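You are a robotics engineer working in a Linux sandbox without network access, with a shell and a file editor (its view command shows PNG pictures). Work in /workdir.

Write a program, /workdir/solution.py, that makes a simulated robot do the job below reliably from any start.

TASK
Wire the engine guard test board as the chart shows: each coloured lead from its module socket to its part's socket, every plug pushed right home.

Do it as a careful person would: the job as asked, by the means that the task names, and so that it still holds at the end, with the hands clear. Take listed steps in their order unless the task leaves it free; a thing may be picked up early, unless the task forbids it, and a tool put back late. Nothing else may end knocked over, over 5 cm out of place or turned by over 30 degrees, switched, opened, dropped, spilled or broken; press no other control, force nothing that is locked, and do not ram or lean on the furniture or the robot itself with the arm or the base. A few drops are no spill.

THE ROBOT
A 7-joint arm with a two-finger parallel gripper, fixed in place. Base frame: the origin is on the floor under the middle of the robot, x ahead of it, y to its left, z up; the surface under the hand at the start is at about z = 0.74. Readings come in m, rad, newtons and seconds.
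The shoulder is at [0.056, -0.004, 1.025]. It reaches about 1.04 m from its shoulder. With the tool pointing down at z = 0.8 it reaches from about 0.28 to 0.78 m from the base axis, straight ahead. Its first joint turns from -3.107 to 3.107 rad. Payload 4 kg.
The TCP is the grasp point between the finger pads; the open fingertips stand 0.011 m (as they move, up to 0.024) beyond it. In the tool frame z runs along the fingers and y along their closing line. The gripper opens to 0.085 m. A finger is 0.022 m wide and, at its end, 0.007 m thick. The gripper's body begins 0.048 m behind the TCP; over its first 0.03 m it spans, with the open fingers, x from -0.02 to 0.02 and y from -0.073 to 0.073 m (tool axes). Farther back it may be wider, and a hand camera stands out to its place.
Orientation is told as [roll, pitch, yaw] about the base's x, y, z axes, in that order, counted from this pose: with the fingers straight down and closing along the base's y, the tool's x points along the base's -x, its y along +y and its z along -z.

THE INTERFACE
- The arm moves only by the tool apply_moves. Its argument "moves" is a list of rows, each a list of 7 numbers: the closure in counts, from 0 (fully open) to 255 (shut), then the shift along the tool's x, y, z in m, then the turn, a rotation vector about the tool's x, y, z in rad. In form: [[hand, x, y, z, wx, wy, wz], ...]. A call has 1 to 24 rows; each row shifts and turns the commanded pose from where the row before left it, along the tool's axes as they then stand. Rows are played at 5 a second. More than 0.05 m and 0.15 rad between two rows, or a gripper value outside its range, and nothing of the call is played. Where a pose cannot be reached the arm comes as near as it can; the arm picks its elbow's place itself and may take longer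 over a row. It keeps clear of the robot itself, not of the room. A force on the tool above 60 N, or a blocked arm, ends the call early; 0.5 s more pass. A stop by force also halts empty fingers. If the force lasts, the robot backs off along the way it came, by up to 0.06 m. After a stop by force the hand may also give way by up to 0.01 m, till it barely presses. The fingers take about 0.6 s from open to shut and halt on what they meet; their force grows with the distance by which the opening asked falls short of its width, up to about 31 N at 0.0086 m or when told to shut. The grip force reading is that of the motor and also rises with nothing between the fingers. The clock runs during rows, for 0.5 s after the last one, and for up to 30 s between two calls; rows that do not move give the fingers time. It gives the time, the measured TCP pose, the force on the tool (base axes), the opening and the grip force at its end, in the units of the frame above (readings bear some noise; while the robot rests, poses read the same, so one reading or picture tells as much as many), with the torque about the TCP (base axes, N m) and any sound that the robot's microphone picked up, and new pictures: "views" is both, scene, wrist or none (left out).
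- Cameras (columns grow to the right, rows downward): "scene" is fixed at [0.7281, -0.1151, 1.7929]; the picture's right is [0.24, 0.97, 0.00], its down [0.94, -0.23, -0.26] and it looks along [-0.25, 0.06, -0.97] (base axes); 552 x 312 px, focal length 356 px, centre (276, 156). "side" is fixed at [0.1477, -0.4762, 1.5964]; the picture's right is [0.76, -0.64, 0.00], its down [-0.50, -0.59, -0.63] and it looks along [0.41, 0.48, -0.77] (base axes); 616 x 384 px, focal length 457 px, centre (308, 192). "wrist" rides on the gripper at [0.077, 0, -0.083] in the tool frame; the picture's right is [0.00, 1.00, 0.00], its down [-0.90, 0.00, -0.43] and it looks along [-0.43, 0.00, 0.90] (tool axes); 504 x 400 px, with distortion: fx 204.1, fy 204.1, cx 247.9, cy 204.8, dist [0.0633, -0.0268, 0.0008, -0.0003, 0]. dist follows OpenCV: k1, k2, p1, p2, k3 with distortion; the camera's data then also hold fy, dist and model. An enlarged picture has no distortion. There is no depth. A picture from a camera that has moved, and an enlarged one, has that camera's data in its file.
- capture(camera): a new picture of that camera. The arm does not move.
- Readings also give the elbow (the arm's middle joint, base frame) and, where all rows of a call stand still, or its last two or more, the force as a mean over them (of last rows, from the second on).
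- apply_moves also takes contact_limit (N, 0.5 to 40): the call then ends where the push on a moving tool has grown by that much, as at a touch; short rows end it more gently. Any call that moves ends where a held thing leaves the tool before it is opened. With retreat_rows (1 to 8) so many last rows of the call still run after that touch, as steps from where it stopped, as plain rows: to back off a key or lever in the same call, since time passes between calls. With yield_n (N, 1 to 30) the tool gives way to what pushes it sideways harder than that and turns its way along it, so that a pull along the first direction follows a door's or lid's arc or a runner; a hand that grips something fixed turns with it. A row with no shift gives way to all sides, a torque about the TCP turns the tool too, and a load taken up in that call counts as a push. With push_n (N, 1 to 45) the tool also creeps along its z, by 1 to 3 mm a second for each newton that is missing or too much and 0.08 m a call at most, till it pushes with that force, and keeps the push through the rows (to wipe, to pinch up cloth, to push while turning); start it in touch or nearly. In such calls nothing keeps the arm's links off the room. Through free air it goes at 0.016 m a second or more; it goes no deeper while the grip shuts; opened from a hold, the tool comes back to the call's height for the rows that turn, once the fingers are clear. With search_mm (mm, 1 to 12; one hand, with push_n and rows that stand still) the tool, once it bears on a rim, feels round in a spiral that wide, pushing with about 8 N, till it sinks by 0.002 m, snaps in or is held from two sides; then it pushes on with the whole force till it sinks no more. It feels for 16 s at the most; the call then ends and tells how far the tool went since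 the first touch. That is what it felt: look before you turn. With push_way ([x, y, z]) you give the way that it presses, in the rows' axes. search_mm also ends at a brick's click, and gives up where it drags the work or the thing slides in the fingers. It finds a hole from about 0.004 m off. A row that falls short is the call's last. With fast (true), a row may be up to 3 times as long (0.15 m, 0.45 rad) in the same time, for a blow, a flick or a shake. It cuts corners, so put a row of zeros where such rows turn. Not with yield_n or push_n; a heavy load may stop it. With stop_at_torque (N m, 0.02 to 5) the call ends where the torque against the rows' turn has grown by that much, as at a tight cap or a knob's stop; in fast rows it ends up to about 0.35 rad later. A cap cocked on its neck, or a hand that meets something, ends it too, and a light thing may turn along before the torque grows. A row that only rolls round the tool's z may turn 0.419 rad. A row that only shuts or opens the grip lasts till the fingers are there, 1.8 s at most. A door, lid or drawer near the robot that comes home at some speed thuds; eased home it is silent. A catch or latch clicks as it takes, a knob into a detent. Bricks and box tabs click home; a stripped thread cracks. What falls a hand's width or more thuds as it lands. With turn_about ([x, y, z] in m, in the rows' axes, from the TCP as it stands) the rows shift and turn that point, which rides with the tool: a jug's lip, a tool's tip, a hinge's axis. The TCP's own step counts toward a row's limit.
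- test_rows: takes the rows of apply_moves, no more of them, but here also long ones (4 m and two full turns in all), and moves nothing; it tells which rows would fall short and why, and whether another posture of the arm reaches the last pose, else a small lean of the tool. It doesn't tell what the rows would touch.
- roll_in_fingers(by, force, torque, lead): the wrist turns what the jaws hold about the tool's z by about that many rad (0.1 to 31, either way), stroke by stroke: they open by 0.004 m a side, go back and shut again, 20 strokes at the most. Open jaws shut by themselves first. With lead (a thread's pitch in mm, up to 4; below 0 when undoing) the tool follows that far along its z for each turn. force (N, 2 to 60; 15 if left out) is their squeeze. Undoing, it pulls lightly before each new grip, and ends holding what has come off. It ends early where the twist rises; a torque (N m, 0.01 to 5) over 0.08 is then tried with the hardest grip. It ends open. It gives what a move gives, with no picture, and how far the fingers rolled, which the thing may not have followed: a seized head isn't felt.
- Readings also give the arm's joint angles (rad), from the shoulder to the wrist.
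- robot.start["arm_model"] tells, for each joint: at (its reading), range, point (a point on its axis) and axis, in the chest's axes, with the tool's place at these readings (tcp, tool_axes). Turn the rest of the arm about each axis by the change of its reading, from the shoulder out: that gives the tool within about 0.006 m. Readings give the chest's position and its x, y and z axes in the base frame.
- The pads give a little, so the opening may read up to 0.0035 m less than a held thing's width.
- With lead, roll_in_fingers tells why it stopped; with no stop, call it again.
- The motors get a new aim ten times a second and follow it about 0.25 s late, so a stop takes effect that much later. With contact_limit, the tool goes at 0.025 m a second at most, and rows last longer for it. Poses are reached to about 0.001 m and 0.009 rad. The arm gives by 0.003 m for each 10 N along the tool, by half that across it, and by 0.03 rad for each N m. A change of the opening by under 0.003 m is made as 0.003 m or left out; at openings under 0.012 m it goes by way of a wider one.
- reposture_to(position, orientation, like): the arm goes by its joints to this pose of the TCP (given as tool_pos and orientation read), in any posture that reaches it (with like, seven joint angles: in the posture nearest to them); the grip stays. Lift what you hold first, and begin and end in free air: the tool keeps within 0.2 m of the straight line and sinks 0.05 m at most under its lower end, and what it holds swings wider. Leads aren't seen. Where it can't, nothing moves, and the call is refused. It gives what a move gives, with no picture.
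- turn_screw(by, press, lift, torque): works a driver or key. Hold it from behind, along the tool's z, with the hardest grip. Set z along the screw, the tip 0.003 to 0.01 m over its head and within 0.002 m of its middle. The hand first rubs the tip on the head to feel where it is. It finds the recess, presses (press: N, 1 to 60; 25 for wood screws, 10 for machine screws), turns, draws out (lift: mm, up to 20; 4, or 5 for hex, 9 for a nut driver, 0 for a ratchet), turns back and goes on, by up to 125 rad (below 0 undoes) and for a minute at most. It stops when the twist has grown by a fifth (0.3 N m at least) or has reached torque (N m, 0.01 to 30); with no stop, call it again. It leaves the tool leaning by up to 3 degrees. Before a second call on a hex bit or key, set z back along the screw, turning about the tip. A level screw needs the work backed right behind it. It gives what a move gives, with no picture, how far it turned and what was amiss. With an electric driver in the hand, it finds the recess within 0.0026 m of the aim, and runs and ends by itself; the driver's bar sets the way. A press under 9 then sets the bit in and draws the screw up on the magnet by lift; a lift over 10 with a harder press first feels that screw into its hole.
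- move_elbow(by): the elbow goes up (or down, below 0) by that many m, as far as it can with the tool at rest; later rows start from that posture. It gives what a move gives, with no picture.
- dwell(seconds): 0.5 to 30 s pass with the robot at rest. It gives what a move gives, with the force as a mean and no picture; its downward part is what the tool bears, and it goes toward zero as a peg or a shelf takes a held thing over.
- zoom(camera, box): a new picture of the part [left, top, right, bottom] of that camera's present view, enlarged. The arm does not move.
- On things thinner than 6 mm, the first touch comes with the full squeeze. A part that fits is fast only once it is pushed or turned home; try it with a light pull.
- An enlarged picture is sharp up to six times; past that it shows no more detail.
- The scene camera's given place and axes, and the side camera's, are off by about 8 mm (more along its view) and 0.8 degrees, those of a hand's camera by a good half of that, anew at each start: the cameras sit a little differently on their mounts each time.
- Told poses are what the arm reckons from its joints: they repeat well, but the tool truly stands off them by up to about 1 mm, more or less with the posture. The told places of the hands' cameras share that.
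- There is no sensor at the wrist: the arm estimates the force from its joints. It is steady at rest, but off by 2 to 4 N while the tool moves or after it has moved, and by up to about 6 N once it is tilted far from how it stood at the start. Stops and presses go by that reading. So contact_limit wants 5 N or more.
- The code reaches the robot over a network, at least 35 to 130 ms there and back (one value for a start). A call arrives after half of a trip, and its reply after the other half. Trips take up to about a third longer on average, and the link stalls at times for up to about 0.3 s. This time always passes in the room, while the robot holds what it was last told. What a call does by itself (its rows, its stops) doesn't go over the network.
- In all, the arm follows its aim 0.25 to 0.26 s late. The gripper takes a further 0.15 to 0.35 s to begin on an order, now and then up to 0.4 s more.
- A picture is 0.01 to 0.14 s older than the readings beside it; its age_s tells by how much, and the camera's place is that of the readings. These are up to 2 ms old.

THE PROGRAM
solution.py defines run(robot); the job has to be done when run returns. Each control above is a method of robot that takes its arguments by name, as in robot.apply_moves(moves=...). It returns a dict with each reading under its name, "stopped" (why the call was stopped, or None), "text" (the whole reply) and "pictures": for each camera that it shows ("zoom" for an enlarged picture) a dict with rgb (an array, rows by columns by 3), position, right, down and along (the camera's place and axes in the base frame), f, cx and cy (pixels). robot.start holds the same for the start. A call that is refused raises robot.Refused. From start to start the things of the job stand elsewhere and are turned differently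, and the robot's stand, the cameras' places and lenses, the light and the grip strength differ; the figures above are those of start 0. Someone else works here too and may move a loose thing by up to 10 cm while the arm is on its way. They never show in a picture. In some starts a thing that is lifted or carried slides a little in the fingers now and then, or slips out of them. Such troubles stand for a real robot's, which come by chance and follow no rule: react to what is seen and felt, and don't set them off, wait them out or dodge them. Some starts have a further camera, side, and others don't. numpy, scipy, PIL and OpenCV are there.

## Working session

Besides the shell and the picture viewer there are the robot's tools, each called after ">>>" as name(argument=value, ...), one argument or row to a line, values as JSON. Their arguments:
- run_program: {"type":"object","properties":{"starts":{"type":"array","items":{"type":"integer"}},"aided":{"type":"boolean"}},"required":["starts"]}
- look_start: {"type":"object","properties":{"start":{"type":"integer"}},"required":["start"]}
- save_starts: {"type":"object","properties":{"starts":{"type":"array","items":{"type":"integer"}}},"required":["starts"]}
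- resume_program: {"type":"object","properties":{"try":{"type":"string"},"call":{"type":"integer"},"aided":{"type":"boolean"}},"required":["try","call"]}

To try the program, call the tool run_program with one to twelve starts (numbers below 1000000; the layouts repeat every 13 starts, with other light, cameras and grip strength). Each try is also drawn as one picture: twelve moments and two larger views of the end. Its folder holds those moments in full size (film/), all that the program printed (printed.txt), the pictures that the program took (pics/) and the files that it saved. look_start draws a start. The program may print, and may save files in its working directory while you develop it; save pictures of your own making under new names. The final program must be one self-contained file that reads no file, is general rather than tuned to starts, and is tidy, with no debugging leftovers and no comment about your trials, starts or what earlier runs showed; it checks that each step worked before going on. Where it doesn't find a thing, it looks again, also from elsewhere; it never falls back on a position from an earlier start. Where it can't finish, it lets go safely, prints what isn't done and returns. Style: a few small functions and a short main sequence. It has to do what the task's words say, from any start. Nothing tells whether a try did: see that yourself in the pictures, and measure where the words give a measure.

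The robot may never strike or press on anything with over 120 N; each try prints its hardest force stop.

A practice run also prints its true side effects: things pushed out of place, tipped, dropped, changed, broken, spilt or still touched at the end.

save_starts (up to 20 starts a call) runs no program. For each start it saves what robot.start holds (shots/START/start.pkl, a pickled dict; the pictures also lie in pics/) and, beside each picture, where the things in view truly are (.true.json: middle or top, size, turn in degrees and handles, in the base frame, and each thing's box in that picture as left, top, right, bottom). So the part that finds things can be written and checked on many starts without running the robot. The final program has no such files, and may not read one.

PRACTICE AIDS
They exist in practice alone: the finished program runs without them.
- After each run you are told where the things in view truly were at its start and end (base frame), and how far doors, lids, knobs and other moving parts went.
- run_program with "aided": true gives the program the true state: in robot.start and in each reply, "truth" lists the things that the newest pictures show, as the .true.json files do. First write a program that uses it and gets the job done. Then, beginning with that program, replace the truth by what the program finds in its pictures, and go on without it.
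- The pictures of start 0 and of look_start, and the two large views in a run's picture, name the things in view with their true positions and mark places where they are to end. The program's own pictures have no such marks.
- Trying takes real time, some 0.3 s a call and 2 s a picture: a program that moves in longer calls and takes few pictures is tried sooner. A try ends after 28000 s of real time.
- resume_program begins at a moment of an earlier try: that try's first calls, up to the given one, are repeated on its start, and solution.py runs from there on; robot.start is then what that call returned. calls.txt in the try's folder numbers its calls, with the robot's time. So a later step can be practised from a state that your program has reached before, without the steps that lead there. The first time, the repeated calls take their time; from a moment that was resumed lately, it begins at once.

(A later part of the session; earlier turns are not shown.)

```bash
cd /workdir && ls && ls runs | tail -15 && wc -l src/*.py && cat mk.sh && cat ed.py
```

```text
dev
dl.py
e1.py
e2.py
ed.py
endv.py
endw.py
explib.py
held.py
meas.py
mk.sh
mont.py
my
ov.py
ov2.py
pics
refit.py
resume.py
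rl.py
runs
sheet.py
shots
solution.py
src
start0
summ.py
t_b2.py
t_b3.py
t_black.py
t_blk.py
t_blob.py
t_c2.py
t_chart.py
t_cord.py
t_dim.py
t_edge.py
t_ex.py
t_fit.py
t_grasp.py
t_held.py
t_held0.py
t_insp.py
t_map.py
t_miss.py
t_names.py
t_one.py
t_pin.py
t_plan.py
t_press.py
t_room.py
t_spot.py
t_stand.py
t_sv.py
t_w2.py
t_w3.py
t_w4.py
t_w5.py
t_w6.py
t_white.py
t_why.py
truth.py
031_start80
031_start81
031_start83
032_start84
032_start85
032_start86
032_start87
032_start88
032_start89
032_start90
032_start91
032_start92
032_start93
032_start94
032_start95
  166 src/a_head.py
  157 src/b_arm.py
   70 src/c_view.py
  228 src/d_board.py
  252 src/e_plug.py
  273 src/f_plan.py
  256 src/g_act.py
 1402 total
#!/bin/bash
cd /workdir; cat src/*.py dev/trace.py "$@" > solution.py; python -m pyflakes solution.py 2>/dev/null | head; python -c "import ast;ast.parse(open('solution.py').read())"
def sub(f,a,b):
    s=open(f).read(); assert s.count(a)==1,(f,a[:50],s.count(a)); open(f,'w').write(s.replace(a,b))
def between(f,a,b,new):
    s=open(f).read(); i=s.index(a); j=s.index(b,i); open(f,'w').write(s[:i]+new+s[j:])
A,B,C,D,E,F,G=['src/'+n+'.py' for n in 'a_head b_arm c_view d_board e_plug f_plan g_act'.split()]; T='dev/trace.py'
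```

```bash
cd /workdir && cat src/a*.py src/b*.py src/c*.py
```

```text
"""Wires the engine guard test board as its chart shows."""
import contextlib
import functools
import itertools
from collections import namedtuple

import cv2
import numpy as np
from scipy.cluster.hierarchy import fclusterdata
from scipy.optimize import least_squares
from scipy.sparse.csgraph import dijkstra
from scipy.spatial.transform import Rotation

UP = np.array([0.0, 0.0, 1.0])
TOOL_DOWN = np.diag([-1.0, 1.0, -1.0])
SHOULDER = np.array([0.056, -0.004, 1.025])
UPPER_ARM, FOREARM, HAND_LENGTH = 0.421, 0.314, 0.310
TABLE_Z = 0.74
WIDE_OPEN = 0.085

# The board's frame: origin on its top, between the racks; x towards the chart, y to the left.
BOARD_HEIGHT = 0.03
SOCKETS = np.array([[x, (2.5 - i) * pitch, 0.0] for x, pitch in ((0.015, 0.046), (-0.06, 0.056)) for i in range(6)])
MODULE_SOCKETS, PART_SOCKETS = range(6), range(6, 12)
RING_RADIUS = 0.0081
RACK_HOLES = np.array([[0.042 * (i - 2.5), y, -0.005] for y in (0.232, -0.232) for i in range(6)])
# Fixed things as (low corner, high corner, the lead colours that they could be mistaken for).
FIXTURES = [((-0.13, -0.18, -0.03), (0.09, 0.18, 0.0), "white"),
            ((0.051, -0.042, 0.0), (0.08, 0.042, 0.016), "black"),
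            ((-0.126, 0.217, -0.03), (0.126, 0.247, -0.005), ""),
            ((-0.126, -0.247, -0.03), (0.126, -0.217, -0.005), "")]
FIXTURES += [((-0.108 - r, y - r, 0.0), (-0.108 + r, y + r, h), alike) for y, r, h, alike in (
    (0.14, 0.011, 0.03, "red yellow"), (0.084, 0.015, 0.018, "red yellow"), (0.028, 0.013, 0.026, "green white black"),
    (-0.028, 0.014, 0.024, "black white"), (-0.084, 0.009, 0.018, "red"), (-0.14, 0.009, 0.018, "black"))]
FIXTURES += [((x - 0.012, y - 0.011, -0.03), (x + 0.012, y + 0.011, -0.027), "white black")
             for x in (-0.1, 0.06) for y in (0.191, -0.191)]
TABLE = ((-0.42, -0.51, -0.1), (0.37, 0.6, -BOARD_HEIGHT), "")
SURROUNDINGS = [((-0.7, -0.7, 0), (0.7, -0.5, 1.0), ""), ((0.36, -0.7, 0), (0.7, 0.7, 1.0), ""),
                ((0.0, 0.44, 0), (0.7, 0.7, 0.01), "")]
SHELF = (0.11, 0.61)
MAP_HALF = 0.7
# The views for measuring the board, as (the tool's lean, its spin, a shift along the board).
BOARD_VIEWS = (((0, 0), 0, 0.13), ((0, 0), 0, -0.13), ((0, -0.2), 1.5, -0.06), ((0.45, -0.2), 1.5, 0),
               ((0, -0.6), 2.3, 0), ((0, -0.45), 0, 0), ((0, -0.2), -1.5, 0.06), ((-0.45, -0.2), -1.5, 0))
# The middles of the pictures that cover the table.
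BOARD_TILE = (0.0, 0.0)
TILES = ((-0.25, 0.0), (-0.22, 0.28), (0.07, 0.28), BOARD_TILE, (0.07, -0.28), (-0.22, -0.28))

# The chart's frame: origin amid its dots; x up the sheet, y to the left, z out of the sheet.
CHART_DOTS = np.array([[x, (2.5 - i) * pitch, 0.0]
                       for x, pitch in ((0.0615, 0.0575), (-0.0615, 0.0655)) for i in range(6)])
CHART_SHEET = ((-0.146, -0.203, -0.004), (0.168, 0.203, 0.0), "yellow green white red blue black")

# A plug's frame: origin where the pin leaves the body; z along the pin, x along the cord's sleeve.
PLUG_RADIUS, PLUG_LENGTH, PIN_LENGTH = 0.007, 0.028, 0.018
SLEEVE_Z, SLEEVE_RADIUS, SLEEVE_END = -0.008, 0.003, 0.017
PLUG_MIDDLE = np.array([0.0, 0.0, -PLUG_LENGTH / 2])
PIN_TIP = np.array([0.0, 0.0, PIN_LENGTH])
PLUG_GRIP, CORD_GRIP = (0.0122, 0.0148), (0.001, 0.006)
SLANTS = (0, 18, -18, 34, -34, 38, -38, 45, -45, 55, -55, 70, -70, 90, -90, 110, -110)
RELEASE_OPENING, HOVER = 0.024, 0.1
FEELING = 0.001 * np.array([(0, 0), (2.5, 0), (-2.5, 0), (0, 2.5), (0, -2.5), (0, 0), (5, 0), (-5, 0),
                            (2.5, 2.5), (-2.5, -2.5), (2.5, -2.5), (-2.5, 2.5), (7.5, 0), (-7.5, 0)])
MOST_STEPS, LAY_COST, UNWINDING = 70, 34, 4.0

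COLOURS = ("yellow", "green", "white", "red", "blue", "black")
HUES = {"yellow": (39.5, 65, 0.56), "green": (85, 170, 0.24), "red": (-25, 17, 0.48), "blue": (205, 245, 0.32)}


def unit(v):
    return v / np.maximum(np.linalg.norm(v, axis=-1, keepdims=True), 1e-12)


def turn(vector):
    return Rotation.from_rotvec(vector).as_matrix()


def wrapped(angle):
    return (angle + np.pi) % (2 * np.pi) - np.pi


def heading(v):
    return np.arctan2(v[1], v[0])


def level(angle):
    return np.array([np.cos(angle), np.sin(angle), 0.0])


class Frame(namedtuple("Frame", "at axes")):
    """A place with its axes as columns."""

    def point(self, local):
        return self.at + np.asarray(local) @ self.axes.T

    def local(self, points):
        return (np.asarray(points) - self.at) @ self.axes

    def times(self, inner):
        return Frame(self.point(inner.at), self.axes @ inner.axes)

    def inverse(self):
        return Frame(-self.at @ self.axes, self.axes.T)

    def moved(self, shift):
        return Frame(self.at + shift, self.axes)

    def nudged(self, change):
        """Shifted by change[:3] and turned by change[3:], along its own axes."""
        return Frame(self.point(change[:3]), self.axes @ turn(change[3:]))

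    def change_to(self, other):
        return np.r_[self.local(other.at), Rotation.from_matrix(self.axes.T @ other.axes).as_rotvec()]


CHART_PLACE = Frame(np.array([0.22, 0.0, 0.096]), turn([0.0, -np.radians(60), 0.0]))


class Box(namedtuple("Box", "frame low high alike", defaults=[""])):
    """A block between two corners in a frame."""

    def distance(self, points):
        local = self.frame.local(points)
        beyond = np.maximum(self.low - local, local - self.high)
        return np.linalg.norm(np.maximum(beyond, 0), axis=-1) + np.minimum(beyond.max(-1), 0)

    def hit(self, eye, rays, margin=0.0):
        """How far each ray goes till it meets the block."""
        start, slope = self.frame.local(eye), 1 / (rays @ self.frame.axes + 1e-12)
        one, other = (self.low - start - margin) * slope, (self.high - start + margin) * slope
        enter, leave = np.minimum(one, other).max(-1), np.maximum(one, other).min(-1)
        return np.where((enter < leave) & (enter > 0), enter, np.inf)


def fingertip(width):
    """How far the fingertips stand beyond the TCP at this opening."""
    return np.sqrt(0.057 ** 2 - (width / 2 - 0.005) ** 2) - 0.033


def hand_boxes(tool, width):
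    """The fingers, then the rest of the hand and the wrist."""
    tip, y = fingertip(width), width / 2
    finger = [((-0.011, y, tip - 0.008), (0.011, y + 0.008, tip)),
              ((-0.011, y, tip - 0.038), (0.011, y + 0.014, tip - 0.008)),
              ((-0.014, y - 0.002, tip - 0.05), (0.014, y + 0.03, tip - 0.038))]
    finger += [((a[0], -b[1], a[2]), (b[0], -a[1], b[2])) for a, b in finger]
    rest = [((-0.02, -0.06 - y / 3, -0.085), (0.02, 0.06 + y / 3, tip - 0.055)),
            ((-0.04, -0.04, -0.15), (0.04, 0.04, -0.088)), ((-0.056, -0.02, -0.12), (-0.036, 0.02, -0.078)),
            ((0.062, -0.015, -0.108), (0.094, 0.015, -0.078)), ((0.035, -0.045, -0.168), (0.08, 0.045, -0.138)),
            ((-0.046, -0.046, -0.36), (0.046, 0.046, -0.15))]
    return [Box(tool, low, high) for low, high in finger + rest]


@functools.lru_cache
def hand_points(width):
    """Points on the fingers, and on the rest of the hand with a margin round it, in the tool's frame."""
    clouds = []
    for index, box in enumerate(hand_boxes(None, width)):
        margin, pitch = (0.0, 0.004) if index < 6 else (0.004, 0.012)
        low, high = np.array(box.low) - margin, np.array(box.high) + margin
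        ticks = [np.linspace(a, b, int(np.ceil((b - a) / pitch)) + 1) for a, b in zip(low, high)]
        grid = np.stack(np.meshgrid(*ticks), -1).reshape(-1, 3)
        clouds.append(grid[(np.isclose(grid, low) | np.isclose(grid, high)).any(1)])
    return np.concatenate(clouds[:6]), np.concatenate(clouds[6:])


# ---------------------------------------------------------------- the arm

def tool_axes(lean, spin):
    """Tool axes for a lean (level rotation vector) and a spin (0: the camera stands on the far side)."""
    return turn([lean[0], lean[1], 0.0]) @ turn(UP * (spin + np.pi)) @ TOOL_DOWN


def tilted(way, lean):
    """Tool axes with the camera on the side `way` and the fingers pointing that way by `lean`."""
    return tool_axes(-lean * level(way + np.pi / 2), way)


PARKED = Frame(np.array([0.53, 0.0, 1.03]), tilted(0.0, 0.6))


def lean_and_spin(pose):
    """The inverse of tool_axes, with the spin on the side that the last joint can reach."""
    z = pose.axes[:, 2]
    lean = unit(np.cross(-UP, z)) * np.arccos(np.clip(-z[2], -1, 1))
    bearing = heading(pose.at - HAND_LENGTH * z - SHOULDER * [0, 1, 1])
    return lean[:2], bearing + wrapped(heading(turn(-lean) @ pose.axes[:, 0]) - bearing)


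def posture(pose):
    """Joint angles with the elbow straight up, and the room left to the arm's limits (below 0: out of reach)."""
    wrist = pose.at - HAND_LENGTH * pose.axes[:, 2] - SHOULDER
    reach = np.linalg.norm(wrist)
    bend = np.arccos(np.clip((reach ** 2 - UPPER_ARM ** 2 - FOREARM ** 2) / (2 * UPPER_ARM * FOREARM), -1, 1))
    raised = np.arccos(wrist[2] / reach) - np.arctan2(FOREARM * np.sin(bend), UPPER_ARM + FOREARM * np.cos(bend))
    hand = (turn(UP * heading(wrist)) @ turn([0, raised + bend, 0])).T @ pose.axes
    twist, fold = np.arctan2(hand[1, 2], hand[0, 2]), np.arccos(np.clip(hand[2, 2], -1, 1))
    room = min(10 * (0.715 - reach), 2.45 - bend, 1.97 - fold, 4 * wrist[0] - 0.2)
    return [heading(wrist), raised, 0.0, bend, twist, fold, np.arctan2(hand[2, 1], hand[2, 0])], room


def in_reach(pose):
    return posture(pose)[1] > 0 and abs(wrapped(lean_and_spin(pose)[1] - heading(pose.at))) < 2.75


def leaning_poses(point, local, spin):
    """Tool poses in reach that have their point `local` at `point`, leaning more and more towards the robot."""
    for lean in np.arange(0.0, 1.2, 0.06):
        axes = tool_axes(-lean * level(heading(point) + np.pi / 2), spin)
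        pose = Frame(point - axes @ local, axes)
        if posture(pose)[1] > 0.05:
            yield pose


def path(poses, step):
    """Poses on straight lines from each of these to the next, beginning and ending gently."""
    between = []
    for start, end in zip(poses, poses[1:]):
        (lean0, spin0), (lean1, spin1) = lean_and_spin(start), lean_and_spin(end)
        swing = np.linalg.norm(lean1 - lean0) + abs(spin1 - spin0)
        count = int(np.ceil(max(np.linalg.norm(end.at - start.at) / step, swing / 0.14, 1e-3)))
        parts = np.cumsum(np.convolve(np.ones(count), np.ones(min(count, 3))))
        for t in parts / parts[-1]:
            axes = tool_axes(lean0 + t * (lean1 - lean0), spin0 + t * (spin1 - spin0))
            between.append(Frame(start.at + t * (end.at - start.at), axes))
    return between


class Arm:
    """The robot with its newest reading."""

    def __init__(self, robot):
        self.robot, self.reading, self.closure, self.heard = robot, robot.start, 0, set()
        self.lens = robot.start["pictures"]["wrist"]
        self.told_mount = self.pose.inverse().times(camera_frame(self.lens))
        self.aim, self.mount_error = self.pose, np.zeros(6)

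    @property
    def pose(self):
        axes = Rotation.from_euler("xyz", self.reading["orientation"]).as_matrix() @ TOOL_DOWN
        return Frame(np.array(self.reading["tool_pos"]), axes)

    @property
    def width(self):
        return self.reading["gripper_width"]

    @property
    def holding(self):
        return self.closure == 255 and self.width > CORD_GRIP[0]

    @property
    def force(self):
        return np.array(self.reading.get("mean force", self.reading["force"]))

    @property
    def mount(self):
        return self.told_mount.nudged(self.mount_error)

    def rows(self, poses):
        steps = [a.inverse().times(b) for a, b in zip([self.aim] + poses, poses)]
        return [[self.closure, *s.at.tolist(), *Rotation.from_matrix(s.axes).as_rotvec().tolist()] for s in steps]

    def play(self, poses, bearing=False, **options):
        """Moves through the poses; tells whether the last one was reached. The aim follows the readings,
        unless the tool is bearing on something."""
        for first in range(0, len(poses), 24):
            part = poses[first:first + 24]
            self.reading = self.robot.apply_moves(moves=self.rows(part), **options)
            self.heard |= {sound for sound in ("snap", "pop") if sound in self.reading["text"]}
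            if self.reading["stopped"] or "out of reach" in self.reading["text"]:
                self.aim = self.pose
                return False
            gap = part[-1].change_to(self.pose)
            self.aim = part[-1].nudged(gap * (0 if bearing else 0.4 if np.linalg.norm(gap[:3]) < 0.0015 else 1))
        return True

    def go(self, *goals, step=0.045, rest=1, **options):
        return self.play(path([self.aim, *goals], step) + [goals[-1]] * rest, **options)

    def can(self, goals):
        """Whether the arm could go through these poses from where it stands."""
        poses = path([self.aim, *goals], 0.045)
        some = [poses[i] for i in np.unique(np.linspace(0, len(poses) - 1, 24).round().astype(int))]
        try:
            return "would fall short" not in self.robot.test_rows(moves=self.rows(some))
        except self.robot.Refused:
            return False

    def stay(self, rows=2, **options):
        return self.play([self.aim] * rows, **options)

    def open_to(self, width):
        self.closure = int(np.clip(round(255 - 3000 * width), 0, 255))
        self.stay()

    def repose(self, pose):
        """Goes to the pose by its joints, elbow up."""
        angles = Rotation.from_matrix(pose.axes @ TOOL_DOWN).as_euler("xyz")
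        with contextlib.suppress(self.robot.Refused):
            self.reading = self.robot.reposture_to(position=pose.at.tolist(), orientation=angles.tolist(),
                                                   like=[float(q) for q in posture(pose)[0]])
        self.aim = self.pose

    def zoom(self, point, span):
        """An enlarged wrist picture, `span` wide round `point`."""
        x, y, z = self.pose.times(self.mount).local(point)
        rows, columns = self.lens["rgb"].shape[:2]
        bulge = 1 + self.lens["dist"][0] * min((x * x + y * y) / z ** 2, 1)
        middle = np.array([self.lens["cx"], self.lens["cy"]]) + self.lens["f"] * bulge * np.array([x, y]) / z
        size = np.array([1.0, rows / columns]) * np.clip(self.lens["f"] * span / z, columns / 6, columns * 0.6)
        corner = np.clip(middle - size / 2, 0, [columns, rows] - size)
        reply = self.robot.zoom(camera="wrist", box=[int(n) for n in (*corner, *(corner + size))])
        return View(reply["pictures"]["zoom"], self.mount_error, self.pose, self.width)

    def viewing_poses(self, point, eye, span):
        """Tool poses with the camera at `eye` and `span` round `point` in its sight."""
        for spin in (0.0, 1.3, -1.3, 2.2, -2.2):
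            for pose in leaning_poses(eye, self.mount.at, spin):
                x, y, z = pose.times(self.mount).local(point)
                if abs(x) + span / 2 < 1.15 * z and 0.4 * span - 0.95 * z < y < 0.2 * z:
                    yield pose


# ---------------------------------------------------------------- pictures

def camera_frame(picture):
    axes = np.column_stack([picture["right"], picture["down"], picture["along"]])
    return Frame(np.array(picture["position"]), Rotation.from_matrix(axes).as_matrix())


class View:
    """An enlarged wrist picture with the pose and opening of the hand that took it."""

    def __init__(self, picture, mount_error, tool, width):
        self.rgb, self.f = picture["rgb"], picture["f"]
        self.middle = np.array([picture["cx"], picture["cy"]]) - 0.5
        self.told, self.tool, self.width = camera_frame(picture), tool, width
        self.camera = self.told.nudged(mount_error)

    def project(self, points, camera=None):
        local = (camera or self.camera).local(points)
        return self.middle + self.f * local[..., :2] / np.maximum(local[..., 2:], 1e-3)

    def ray(self, pixels):
        slopes = (np.asarray(pixels) - self.middle) / self.f
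        return unit(np.concatenate([slopes, np.ones_like(slopes[..., :1])], -1) @ self.camera.axes.T)

    def sample(self, image, points, outside=0.0):
        """The image's values at an array (rows, ..., 3) of points in the room."""
        pixels = self.project(points).astype(np.float32).reshape(len(points), -1, 2)
        values = cv2.remap(image, pixels, None, cv2.INTER_LINEAR, borderValue=(outside,) * 3)
        return values.reshape(points.shape[:-1] + image.shape[2:])

    def ranges(self, boxes, margin=0.0):
        """For each pixel, how far off the nearest of the boxes is."""
        rows, columns = self.rgb.shape[:2]
        rays = self.ray(np.stack(np.meshgrid(np.arange(0.5, columns, 2), np.arange(0.5, rows, 2)), -1))
        nearest = np.min([np.full(rays.shape[:2], 9.0)] + [b.hit(self.camera.at, rays, margin) for b in boxes], 0)
        return cv2.resize(nearest.astype(np.float32), (columns, rows), interpolation=cv2.INTER_NEAREST)

    def balanced(self, grey):
        return cv2.GaussianBlur(self.rgb.astype(np.float32) / grey.astype(np.float32), (0, 0), 1)


def ramp(x, edge, width):
    return np.clip((x - edge) / width + 0.5, 0, 1)


def likeness(image, colour):
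    """How much each pixel (0 to 1) looks like this lead colour; the board's grey is 1 in the image."""
    hue, saturation, value = np.moveaxis(cv2.cvtColor(image, cv2.COLOR_RGB2HSV), -1, 0)
    if colour == "black":
        mirroring_wood = ramp(-value / (cv2.blur(value, (151, 151)) + 1e-3), -0.37, 0.1) * ramp(-abs(hue - 28), -20, 8)
        plain = ramp(-value, -0.56, 0.14) * ramp(-saturation * value / (value + 0.08), -0.18, 0.1)
        return np.maximum(plain, mirroring_wood)
    if colour == "white":
        return ramp(value, 0.53, 0.15) * ramp(-saturation, -0.235, 0.1)
    low, high, vivid = HUES[colour]
    hue = (hue + 60) % 360 - 60
    return ramp(hue, low, 4) * ramp(-hue, -high, 8) * ramp(saturation, vivid, 0.12) * ramp(value, 0.15, 0.1)


def thickness(mask):
    """For each pixel of a mask, the distance to its edge."""
    solid = cv2.morphologyEx((mask > 0.5).astype(np.uint8), cv2.MORPH_CLOSE, np.ones((3, 3), np.uint8))
    return cv2.distanceTransform(solid, cv2.DIST_L2, 5)


def plane_grid(middle, half, pitch):
    x, y = np.meshgrid(*[np.arange(-h, h, pitch) for h in half], indexing="ij")
    return middle + np.stack([x, y, 0 * x], -1)
```

```bash
cd /workdir && cat src/f*.py
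```

```text
# ---------------------------------------------------------------- planning

Grasp = namedtuple("Grasp", "cost tool held opening thickness from_plug", defaults=[0.0])
Plan = namedtuple("Plan", "grasp onward end tether seat", defaults=[None])


@functools.lru_cache
def grips(slant):
    """Places of the TCP in a plug's frame for fingers that slant so much to its pin, and how firmly each holds."""
    axes, tip = turn([0.0, slant, 0.0]), fingertip(2 * PLUG_RADIUS)
    ends = np.array([[x, 0.0, z] for x in np.arange(-0.014, 0.0141, 0.001) for z in np.arange(-0.028, -0.001, 0.001)])
    x, _, z = np.moveaxis((np.arange(-0.027, 0, 0.001)[:, None] * UP - ends[:, None]) @ axes, -1, 0)
    within = np.minimum(0.011 - abs(x), -z)
    hold = np.minimum(np.clip(within / 0.003, 0, 1).sum(1), 13) + 300 * np.minimum(within.max(1), 0.009)
    good = (hold > 6) & (ends[:, 2] + 0.011 * abs(np.sin(slant)) < -0.002)
    return (ends - tip * axes[:, 2])[good], hold[good]


def carve(bench, views, middle, half, wary=True):
    """For each lead colour, the points round `middle` where the views that can tell all show it."""
    ticks = np.arange(-half, half, 0.002)
    grid = np.stack(np.meshgrid(ticks, ticks, np.arange(0.002, 0.04 + half, 0.002)), -1).reshape(-1, 3)
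    grid += [middle[0], middle[1], bench.table_z]
    votes = np.zeros((len(grid), len(COLOURS)), np.int8)
    for view in views:
        free = view.ranges(bench.fixtures + hand_boxes(view.tool, view.width + 0.003)[:7])
        verdict = np.dstack([np.where(cv2.dilate(lead_mask(bench, view, colour), np.ones((3, 3))) < 0.5, -9,
                                      view.ranges(bench.alike(colour, wary), 0.002) > free)
                             for colour in COLOURS])
        column, row = (np.clip(view.project(grid), -1, free.shape[::-1]).round().astype(int) + 1).T
        seen = np.pad(free, 1)[row, column] > np.linalg.norm(grid - view.camera.at, axis=1) - 0.003
        votes[seen] += np.pad(verdict, ((1, 1), (1, 1), (0, 0))).astype(np.int8)[row[seen], column[seen]]
    clouds = [grid[filled] for filled in votes.T >= min(3, len(views))]
    return {colour: points[bench.distance(points) > 0.001] for colour, points in zip(COLOURS, clouds)}


def strays(bench, sighting):
    """A height map of the cords and other plugs round a plug."""
    plug = sighting.plug
    points = np.concatenate(list(carve(bench, sighting.views, plug.point(PLUG_MIDDLE), 0.044).values()))
    own = plug.point([[0, 0, z] for z in np.arange(-0.026, 0, 0.002)] + [[0.006, 0, SLEEVE_Z], [0.012, 0, SLEEVE_Z]])
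    apart = np.linalg.norm((points[:, None] - own)[..., :2], axis=-1).min(1) > 0.009
    return Ground(bench.board, np.full_like(bench.bare.heights, -1)).with_balls(points[apart], 0.0015)


def grasps(bench, sighting, rng):
    """The ways to take a plug that leave the hand room, the best first."""
    plug, soft, found = sighting.plug, strays(bench, sighting), []
    sleeve = plug.point([[x, 0.0, SLEEVE_Z] for x in np.arange(0.008, SLEEVE_END + 0.003, 0.002)])
    hard = bench.ground(but=plug.at).widened(0.001).lowered(0.0007).with_balls(sleeve, SLEEVE_RADIUS + 0.0003)
    level_roll = heading(np.cross(UP, plug.axes[:, 2]) @ plug.axes) - np.pi / 2
    for roll, slant in itertools.product(level_roll + np.arange(24) * np.pi / 12, np.radians(SLANTS)):
        rolled = plug.axes @ turn(UP * roll)
        axes, (places, holds) = rolled @ turn([0.0, slant, 0.0]), grips(slant)
        places = plug.at + places @ rolled.T
        if axes[2, 2] > -0.55 or abs(axes[2, 1]) > 0.52 or not in_reach(Frame(places[0], axes)):
            continue
        for opening, penalty in ((0.03, 0), (0.021, 2)):
            fingers = np.r_[hand_points(opening)[0], hand_points(2 * PLUG_RADIUS)[0]] @ axes.T
            free = np.flatnonzero(hard.room(places[:, None] + fingers[np.argsort(fingers[:, 2])[:60]]).min(1) > 0)
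            free = free[hard.room(places[free, None] + fingers).min(1, initial=1) > 0]
            if len(free):
                costs = np.sqrt(np.sum(soft.room(places[free, None] + fingers) < 0, 1)) - holds[free]
                tool = Frame(places[free[costs.argmin()]], axes)
                if hard.hand_room(tool, opening) > 0:
                    cost = costs.min() + penalty + 12 * abs(axes[2, 1]) + 4 * (1 + axes[2, 2]) + rng.uniform(0, 1.5)
                    found.append(Grasp(cost, tool, tool.inverse().times(plug), opening, PLUG_GRIP))
    return sorted(found, key=lambda grasp: grasp.cost)


def cord_stretches(points, plugs, rng):
    """Thin, straight stretches among the points: their middles, directions and distances along the cord from a plug."""
    nodes = np.r_[plugs, rng.permutation(points)[:200]]
    gaps = np.linalg.norm(nodes[:, None] - nodes, axis=-1)
    lengths = dijkstra(gaps + 4 * np.maximum(gaps - 0.018, 0), indices=range(len(plugs)), min_only=True)[len(plugs):]
    for point, length in zip(nodes[len(plugs):], lengths - lengths.min(initial=9.0)):
        stretch = points[np.linalg.norm(points - point, axis=1) < 0.016]
        middle = stretch.mean(0)
        spread, ways = np.linalg.eigh((stretch - middle).T @ (stretch - middle) / len(stretch))
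        if len(stretch) > 20 and spread[2] > 0.0075 ** 2 and spread[1] < 0.0026 ** 2:
            yield middle, ways[:, 2], length


def cord_grasps(bench, clouds, colour, rng):
    """The ways to pinch this colour's cord and no other, the best first: near a plug, so that the two hang apart."""
    ground, tip, found = bench.ground().widened(0.002), fingertip(0.0), []
    others = np.concatenate([points for c, points in clouds.items() if c != colour])
    virtual_plug = Frame(np.array([PLUG_LENGTH / 2, 0.0, 0.016]), turn([0.0, np.pi / 2, 0.0]))
    for middle, along, from_plug in cord_stretches(clouds[colour], bench.last_seen[colour], rng):
        outward = (level(heading(middle)), np.sign(along @ middle) * along)
        leans = [lean * way for lean in (0.0, 0.3, 0.6, -0.35) for way in outward]
        for lean, sign in itertools.product(leans[1:], (1, -1)):
            z = unit(lean * [1, 1, 0] - UP)
            y = sign * unit(np.cross(z, along))
            tool = Frame(middle - (tip - 0.012) * z, np.c_[np.cross(y, z), y, z])
            if abs(z @ along) > 0.75 or not in_reach(tool):
                continue
            tool = tool.moved(max(0.0, -0.0015 - ground.hand_room(tool, 0.024)) * UP)
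            cord = tool.local(middle + np.linspace(-0.012, 0.012, 25)[:, None] * along)
            hold = np.clip((tip - cord[:, 2]) / 0.006, 0, 1) @ (abs(cord[:, :2]) < [0.011, 0.005]).all(1)
            span = Box(tool, (-0.014, -0.028, tip - 0.045), (0.014, 0.028, tip + 0.004))
            own = clouds[colour][np.linalg.norm(np.cross(clouds[colour] - middle, along), axis=1) > 0.006]
            crowding = 4 * np.sqrt(np.sum(span.distance(others) < 0)) + np.sqrt(np.sum(span.distance(own) < 0))
            cost = crowding - min(hold, 12) + 5 * np.linalg.norm(lean) + 120 * min(from_plug, 0.2) + rng.uniform(0, 2)
            found += [Grasp(cost, tool, virtual_plug, 0.024, CORD_GRIP, from_plug)] * int(hold > 3)
    return sorted(found, key=lambda grasp: grasp.cost)


def stage(bench, socket):
    """The place in front of a part's socket where its lead's other plug is to wait."""
    return bench.board.point([-0.31, 1.6 * SOCKETS[socket][1], -BOARD_HEIGHT])


def lane(bench, socket):
    """Points along the way from a part's socket to its waiting place."""
    return np.linspace(stage(bench, socket), bench.holes[socket], 6)[:4]


def curl(bench, sighting, colour):
    """The way round (1: anticlockwise from above) that a standing plug's cord bends where it leaves the sleeve."""
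    cord = carve(bench, sighting.views, sighting.plug.at, 0.06, wary=False)[colour]
    points = sighting.plug.local(cord) - [SLEEVE_END, 0.0, SLEEVE_Z]
    points = points[points[:, 0] > 0]
    if len(points) < 2:
        return 1.0
    piece = fclusterdata(points, 0.003, criterion="distance")
    return np.copysign(1, -points[piece == piece[np.linalg.norm(points, axis=1).argmin()], 1].mean())


def stands_in(bench, sighting, socket):
    return sighting.standing and np.linalg.norm(sighting.plug.at - bench.holes[socket]) < 0.02


def pinched(bench, socket, views):
    """If another lead's cord runs under the plug in this socket, the socket of that lead's end to be moved."""
    rim = bench.holes[socket] + 0.002 * UP + 0.0105 * np.array([[level(a) for a in np.arange(0, 2 * np.pi, 0.1)]])
    shares = {None: 0.03}
    for other, colour in zip(MODULE_SOCKETS, bench.wiring):
        if colour != bench.wiring[socket]:
            share = np.sort([view.sample(lead_mask(bench, view, colour), rim) for view in views], 0)[1].mean()
            shares[other if bench.anchored(other) else bench.partner(other)] = share / (3 if colour == "white" else 1)
    return max(shares, key=shares.get)


def seats(bench, socket, grasp, ground, unwind):
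    """The frames, with their costs, in which a grasped plug can go into a socket: with its cord towards the robot,
    or turned on by about `unwind` to take a loop of cord off its pin."""
    sleeve = heading(-bench.board.axes[:, 0]) - 0.4 * np.sign(SOCKETS[socket][1]) * (socket in PART_SOCKETS)
    sleeve = heading(grasp.tool.axes @ grasp.held.axes[:, 0]) + unwind if unwind else sleeve
    for turned in (0.0, 0.3, -0.3, 0.6, -0.6, 0.9, -0.9):
        seat = upright(bench.holes[socket], sleeve + turned)
        tool = seat.times(grasp.held.inverse())
        right_way = unwind * (lean_and_spin(tool)[1] - lean_and_spin(grasp.tool)[1]) >= 0
        if right_way and tool.axes[2, 2] < -0.55 and in_reach(tool) and ground.hand_room(tool, RELEASE_OPENING) > 0.001:
            yield 4 * abs(turned) + 10 * (1 + tool.axes[2, 2]), seat


def free_spots(bench, grasp, tether):
    """Places on the open table that leave a grasped cord nearly straight from `tether`, and their costs."""
    spots = bench.board.point(plane_grid(np.array([-0.11, 0.02, -BOARD_HEIGHT]), (0.23, 0.37), 0.02).reshape(-1, 3))
    slack = 0.255 - min(grasp.from_plug, 0.11) - np.linalg.norm(spots - tether, axis=1)
    good = (bench.bare.widened(0.045).room(spots) > -0.001) & (slack > 0) & (slack < 0.16)
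    spots, costs = spots[good], 1.3 * slack[good] + 1.1 * np.linalg.norm(spots[good] - grasp.tool.at, axis=1)
    for socket in bench.plugged:
        if not bench.anchored(socket) and np.linalg.norm(bench.holes[socket] - tether) > 0.01:
            costs += 3 * np.clip(0.06 - np.linalg.norm(spots[:, None] - lane(bench, socket), axis=-1).min(1), 0, 1)
    around = spots[:, None] + plane_grid(np.zeros(3), (0.04, 0.04), 0.003).reshape(-1, 3)
    clutter = [view.sample(np.max(list(masks.values()), 0), around).mean(1) for view, masks in bench.tiles.values()]
    return spots, costs + np.max(clutter, 0, initial=0)


def layings(bench, grasp, tether):
    """Tool poses that lay a grasped plug on the table, the best first: turned so that it can be taken again for
    plugging in, but little, with its sleeve towards `tether`, so that the cord lets it lie, and not as before."""
    held, ground = grasp.held, bench.ground()
    slant = np.arctan2(held.axes[0, 2], held.axes[2, 2])
    side = 1 if slant > -0.1 else -1
    spots, costs = free_spots(bench, grasp, tether)
    pins = np.arange(0, 2 * np.pi, np.pi / 18)
    turns = np.array([tilted(pin + (side < 0) * np.pi, np.clip(side * np.pi / 2 - slant, -0.65, 0.85)) for pin in pins])
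    costs = costs[:, None] - 0.1 * unit(tether - spots) @ (turns @ held.axes[:, 0]).T
    costs -= 0.15 * turns @ held.axes[:, 2] @ grasp.tool.axes @ held.axes[:, 2]
    for before in bench.laid:
        costs += np.outer(np.clip(0.5 - 3 * np.linalg.norm(spots - before.at, axis=1), 0, 1),
                          np.clip(turns @ held.axes[:, 2] @ before.axes[:, 2], 0, 1))
    ends = held.point([[0, 0, PIN_LENGTH], [0, 0, 0], [0, 0, -PLUG_LENGTH], [SLEEVE_END, 0, SLEEVE_Z]])
    lowest = min(np.min(hand_points(2 * PLUG_RADIUS)[0] @ turns[0, 2]),
                 np.min(ends @ turns[0, 2] - [0.002, 0.007, 0.007, 0.005]))
    for i, j in zip(*np.unravel_index(np.argsort(costs, axis=None), costs.shape)):
        tool = Frame(spots[i] - turns[j] @ held.point(PLUG_MIDDLE) * [1, 1, 0] + (0.002 - lowest) * UP, turns[j])
        poses = [tool] + [Frame(spots[i] + 0.028 * UP, tilted(pins[j] + off, lean))
                          for off, lean in ((-0.2, 0.97), (0.2, 0.97), (0, 0.5))]
        if all(map(in_reach, poses)) and all(ground.hand_room(pose, 0.03) > 0 for pose in poses):
            yield tool


def aloft(bench, point, height, like=None):
    """A pose in reach with the TCP at this height over the board's top, above `point` or on its near side;
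    where it can be, turned like another."""
    x, y, _ = bench.board.local(point)
    lean, spin = lean_and_spin(like) if like else (np.zeros(2), 0.0)
    for back in np.arange(0.0, 0.3, 0.03):
        at = bench.board.point([min(x, 0.09) - back, y, height])
        for pose in itertools.chain((Frame(at, tool_axes(lean * share, spin)) for share in (1, 0.5)),
                                    leaning_poses(at, np.zeros(3), spin)):
            if posture(pose)[1] > 0.05 and bench.clear(pose):
                return pose
    return PARKED


def hoisting(bench, mate, landing, end):
    """Poses that take a lead up until its other plug hangs free, and then set that plug down at `landing`."""
    return [aloft(bench, mate, 0.2), aloft(bench, mate, 0.42),
            aloft(bench, landing, 0.42, end), aloft(bench, landing, 0.27, end)]


def worth_trying(bench, grasp):
    """Whether no grasp like this one has missed, and few others at this place."""
    near = [tool.change_to(grasp.tool) for tool in bench.missed if np.linalg.norm(tool.at - grasp.tool.at) < 0.025]
    return len(near) < 3 and all(np.linalg.norm(change[3:]) > 0.3 for change in near)


def tether_of(bench, socket):
    """Where the other end of this socket's lead is plugged in, or else is to wait."""
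    return bench.holes[bench.partner(socket)] if bench.anchored(socket) else stage(bench, socket)


def plug_plans(bench, socket, seen, rng, aside):
    """What could be done next with a lead's plugs, the best first: to plug one in, unless it is to go aside,
    or else to lay one better."""
    standing, ground, options = [s for s in seen if s.standing], bench.ground(), []
    for sighting in standing or seen:
        mate = next((s for s in seen if s is not sighting), sighting).plug.at
        looped = bench.anchored(socket) and stands_in(bench, sighting, socket)
        unwind = UNWINDING * curl(bench, sighting, bench.wiring[socket]) if looped else 0.0
        found = [grasp for grasp in grasps(bench, sighting, rng) if worth_trying(bench, grasp)]
        options += [(grasp.cost + LAY_COST, grasp, mate, None) for grasp in found[:6]]
        for grasp in found[:80 if looped else 40] * (len(standing) < 2 and not aside):
            options += [(grasp.cost + cost, grasp, mate, seat)
                        for cost, seat in itertools.islice(seats(bench, socket, grasp, ground, unwind), 2)]
    for _, grasp, mate, seat in sorted(options, key=lambda option: option[0]):
        tether = mate if len(standing) == 2 else tether_of(bench, socket)
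        for end in [seat.times(grasp.held.inverse())] if seat else itertools.islice(layings(bench, grasp, tether), 3):
            held_fast = bench.anchored(socket) or len(standing) == 2
            lift = [end.moved(HOVER * UP)] if held_fast else hoisting(bench, mate, tether, end)
            yield Plan(grasp, lift + [end.moved(0.065 * UP)], end, tether, seat)


def cord_plans(arm, bench, socket, rng):
    """Plans to lift a lead by its cord, near where its plugs were seen, and to lay it on the open table."""
    colour, tether, held_fast = bench.wiring[socket], tether_of(bench, socket), bench.anchored(socket)
    for outward, place in itertools.product((0.04, -0.05), sorted(bench.last_seen[colour], key=np.linalg.norm)[:3]):
        middle = np.r_[place[:2] + outward * unit((place - bench.board.at)[:2]), bench.table_z + 0.04]
        views = close_views(arm, bench, middle, 0.26, 0.28)
        found = cord_grasps(bench, carve(bench, views, middle, 0.1), colour, rng) if len(views) > 1 else []
        found = [grasp for grasp in found if grasp.from_plug < 0.14 or not held_fast]
        for grasp in [grasp for grasp in found if worth_trying(bench, grasp)][:8]:
            for end in itertools.islice(layings(bench, grasp, tether), 1):
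                lift = [end.moved(HOVER * UP)] if held_fast else hoisting(bench, grasp.tool.at, tether, end)
                yield Plan(grasp, lift + [end.moved(0.065 * UP)], end, tether)


def first_passable(arm, bench, plans):
    """The first plan that the arm can carry out clear of the furniture, with the route to its grasp; or two Nones."""
    for plan in plans:
        over = plan.grasp.tool.moved(HOVER * UP)
        if bench.passable([over, *plan.onward]):
            goals = route(arm, bench, over)
            if goals and arm.can([*goals, plan.grasp.tool, over, *plan.onward, plan.end]):
                return plan, goals
    return None, None
```

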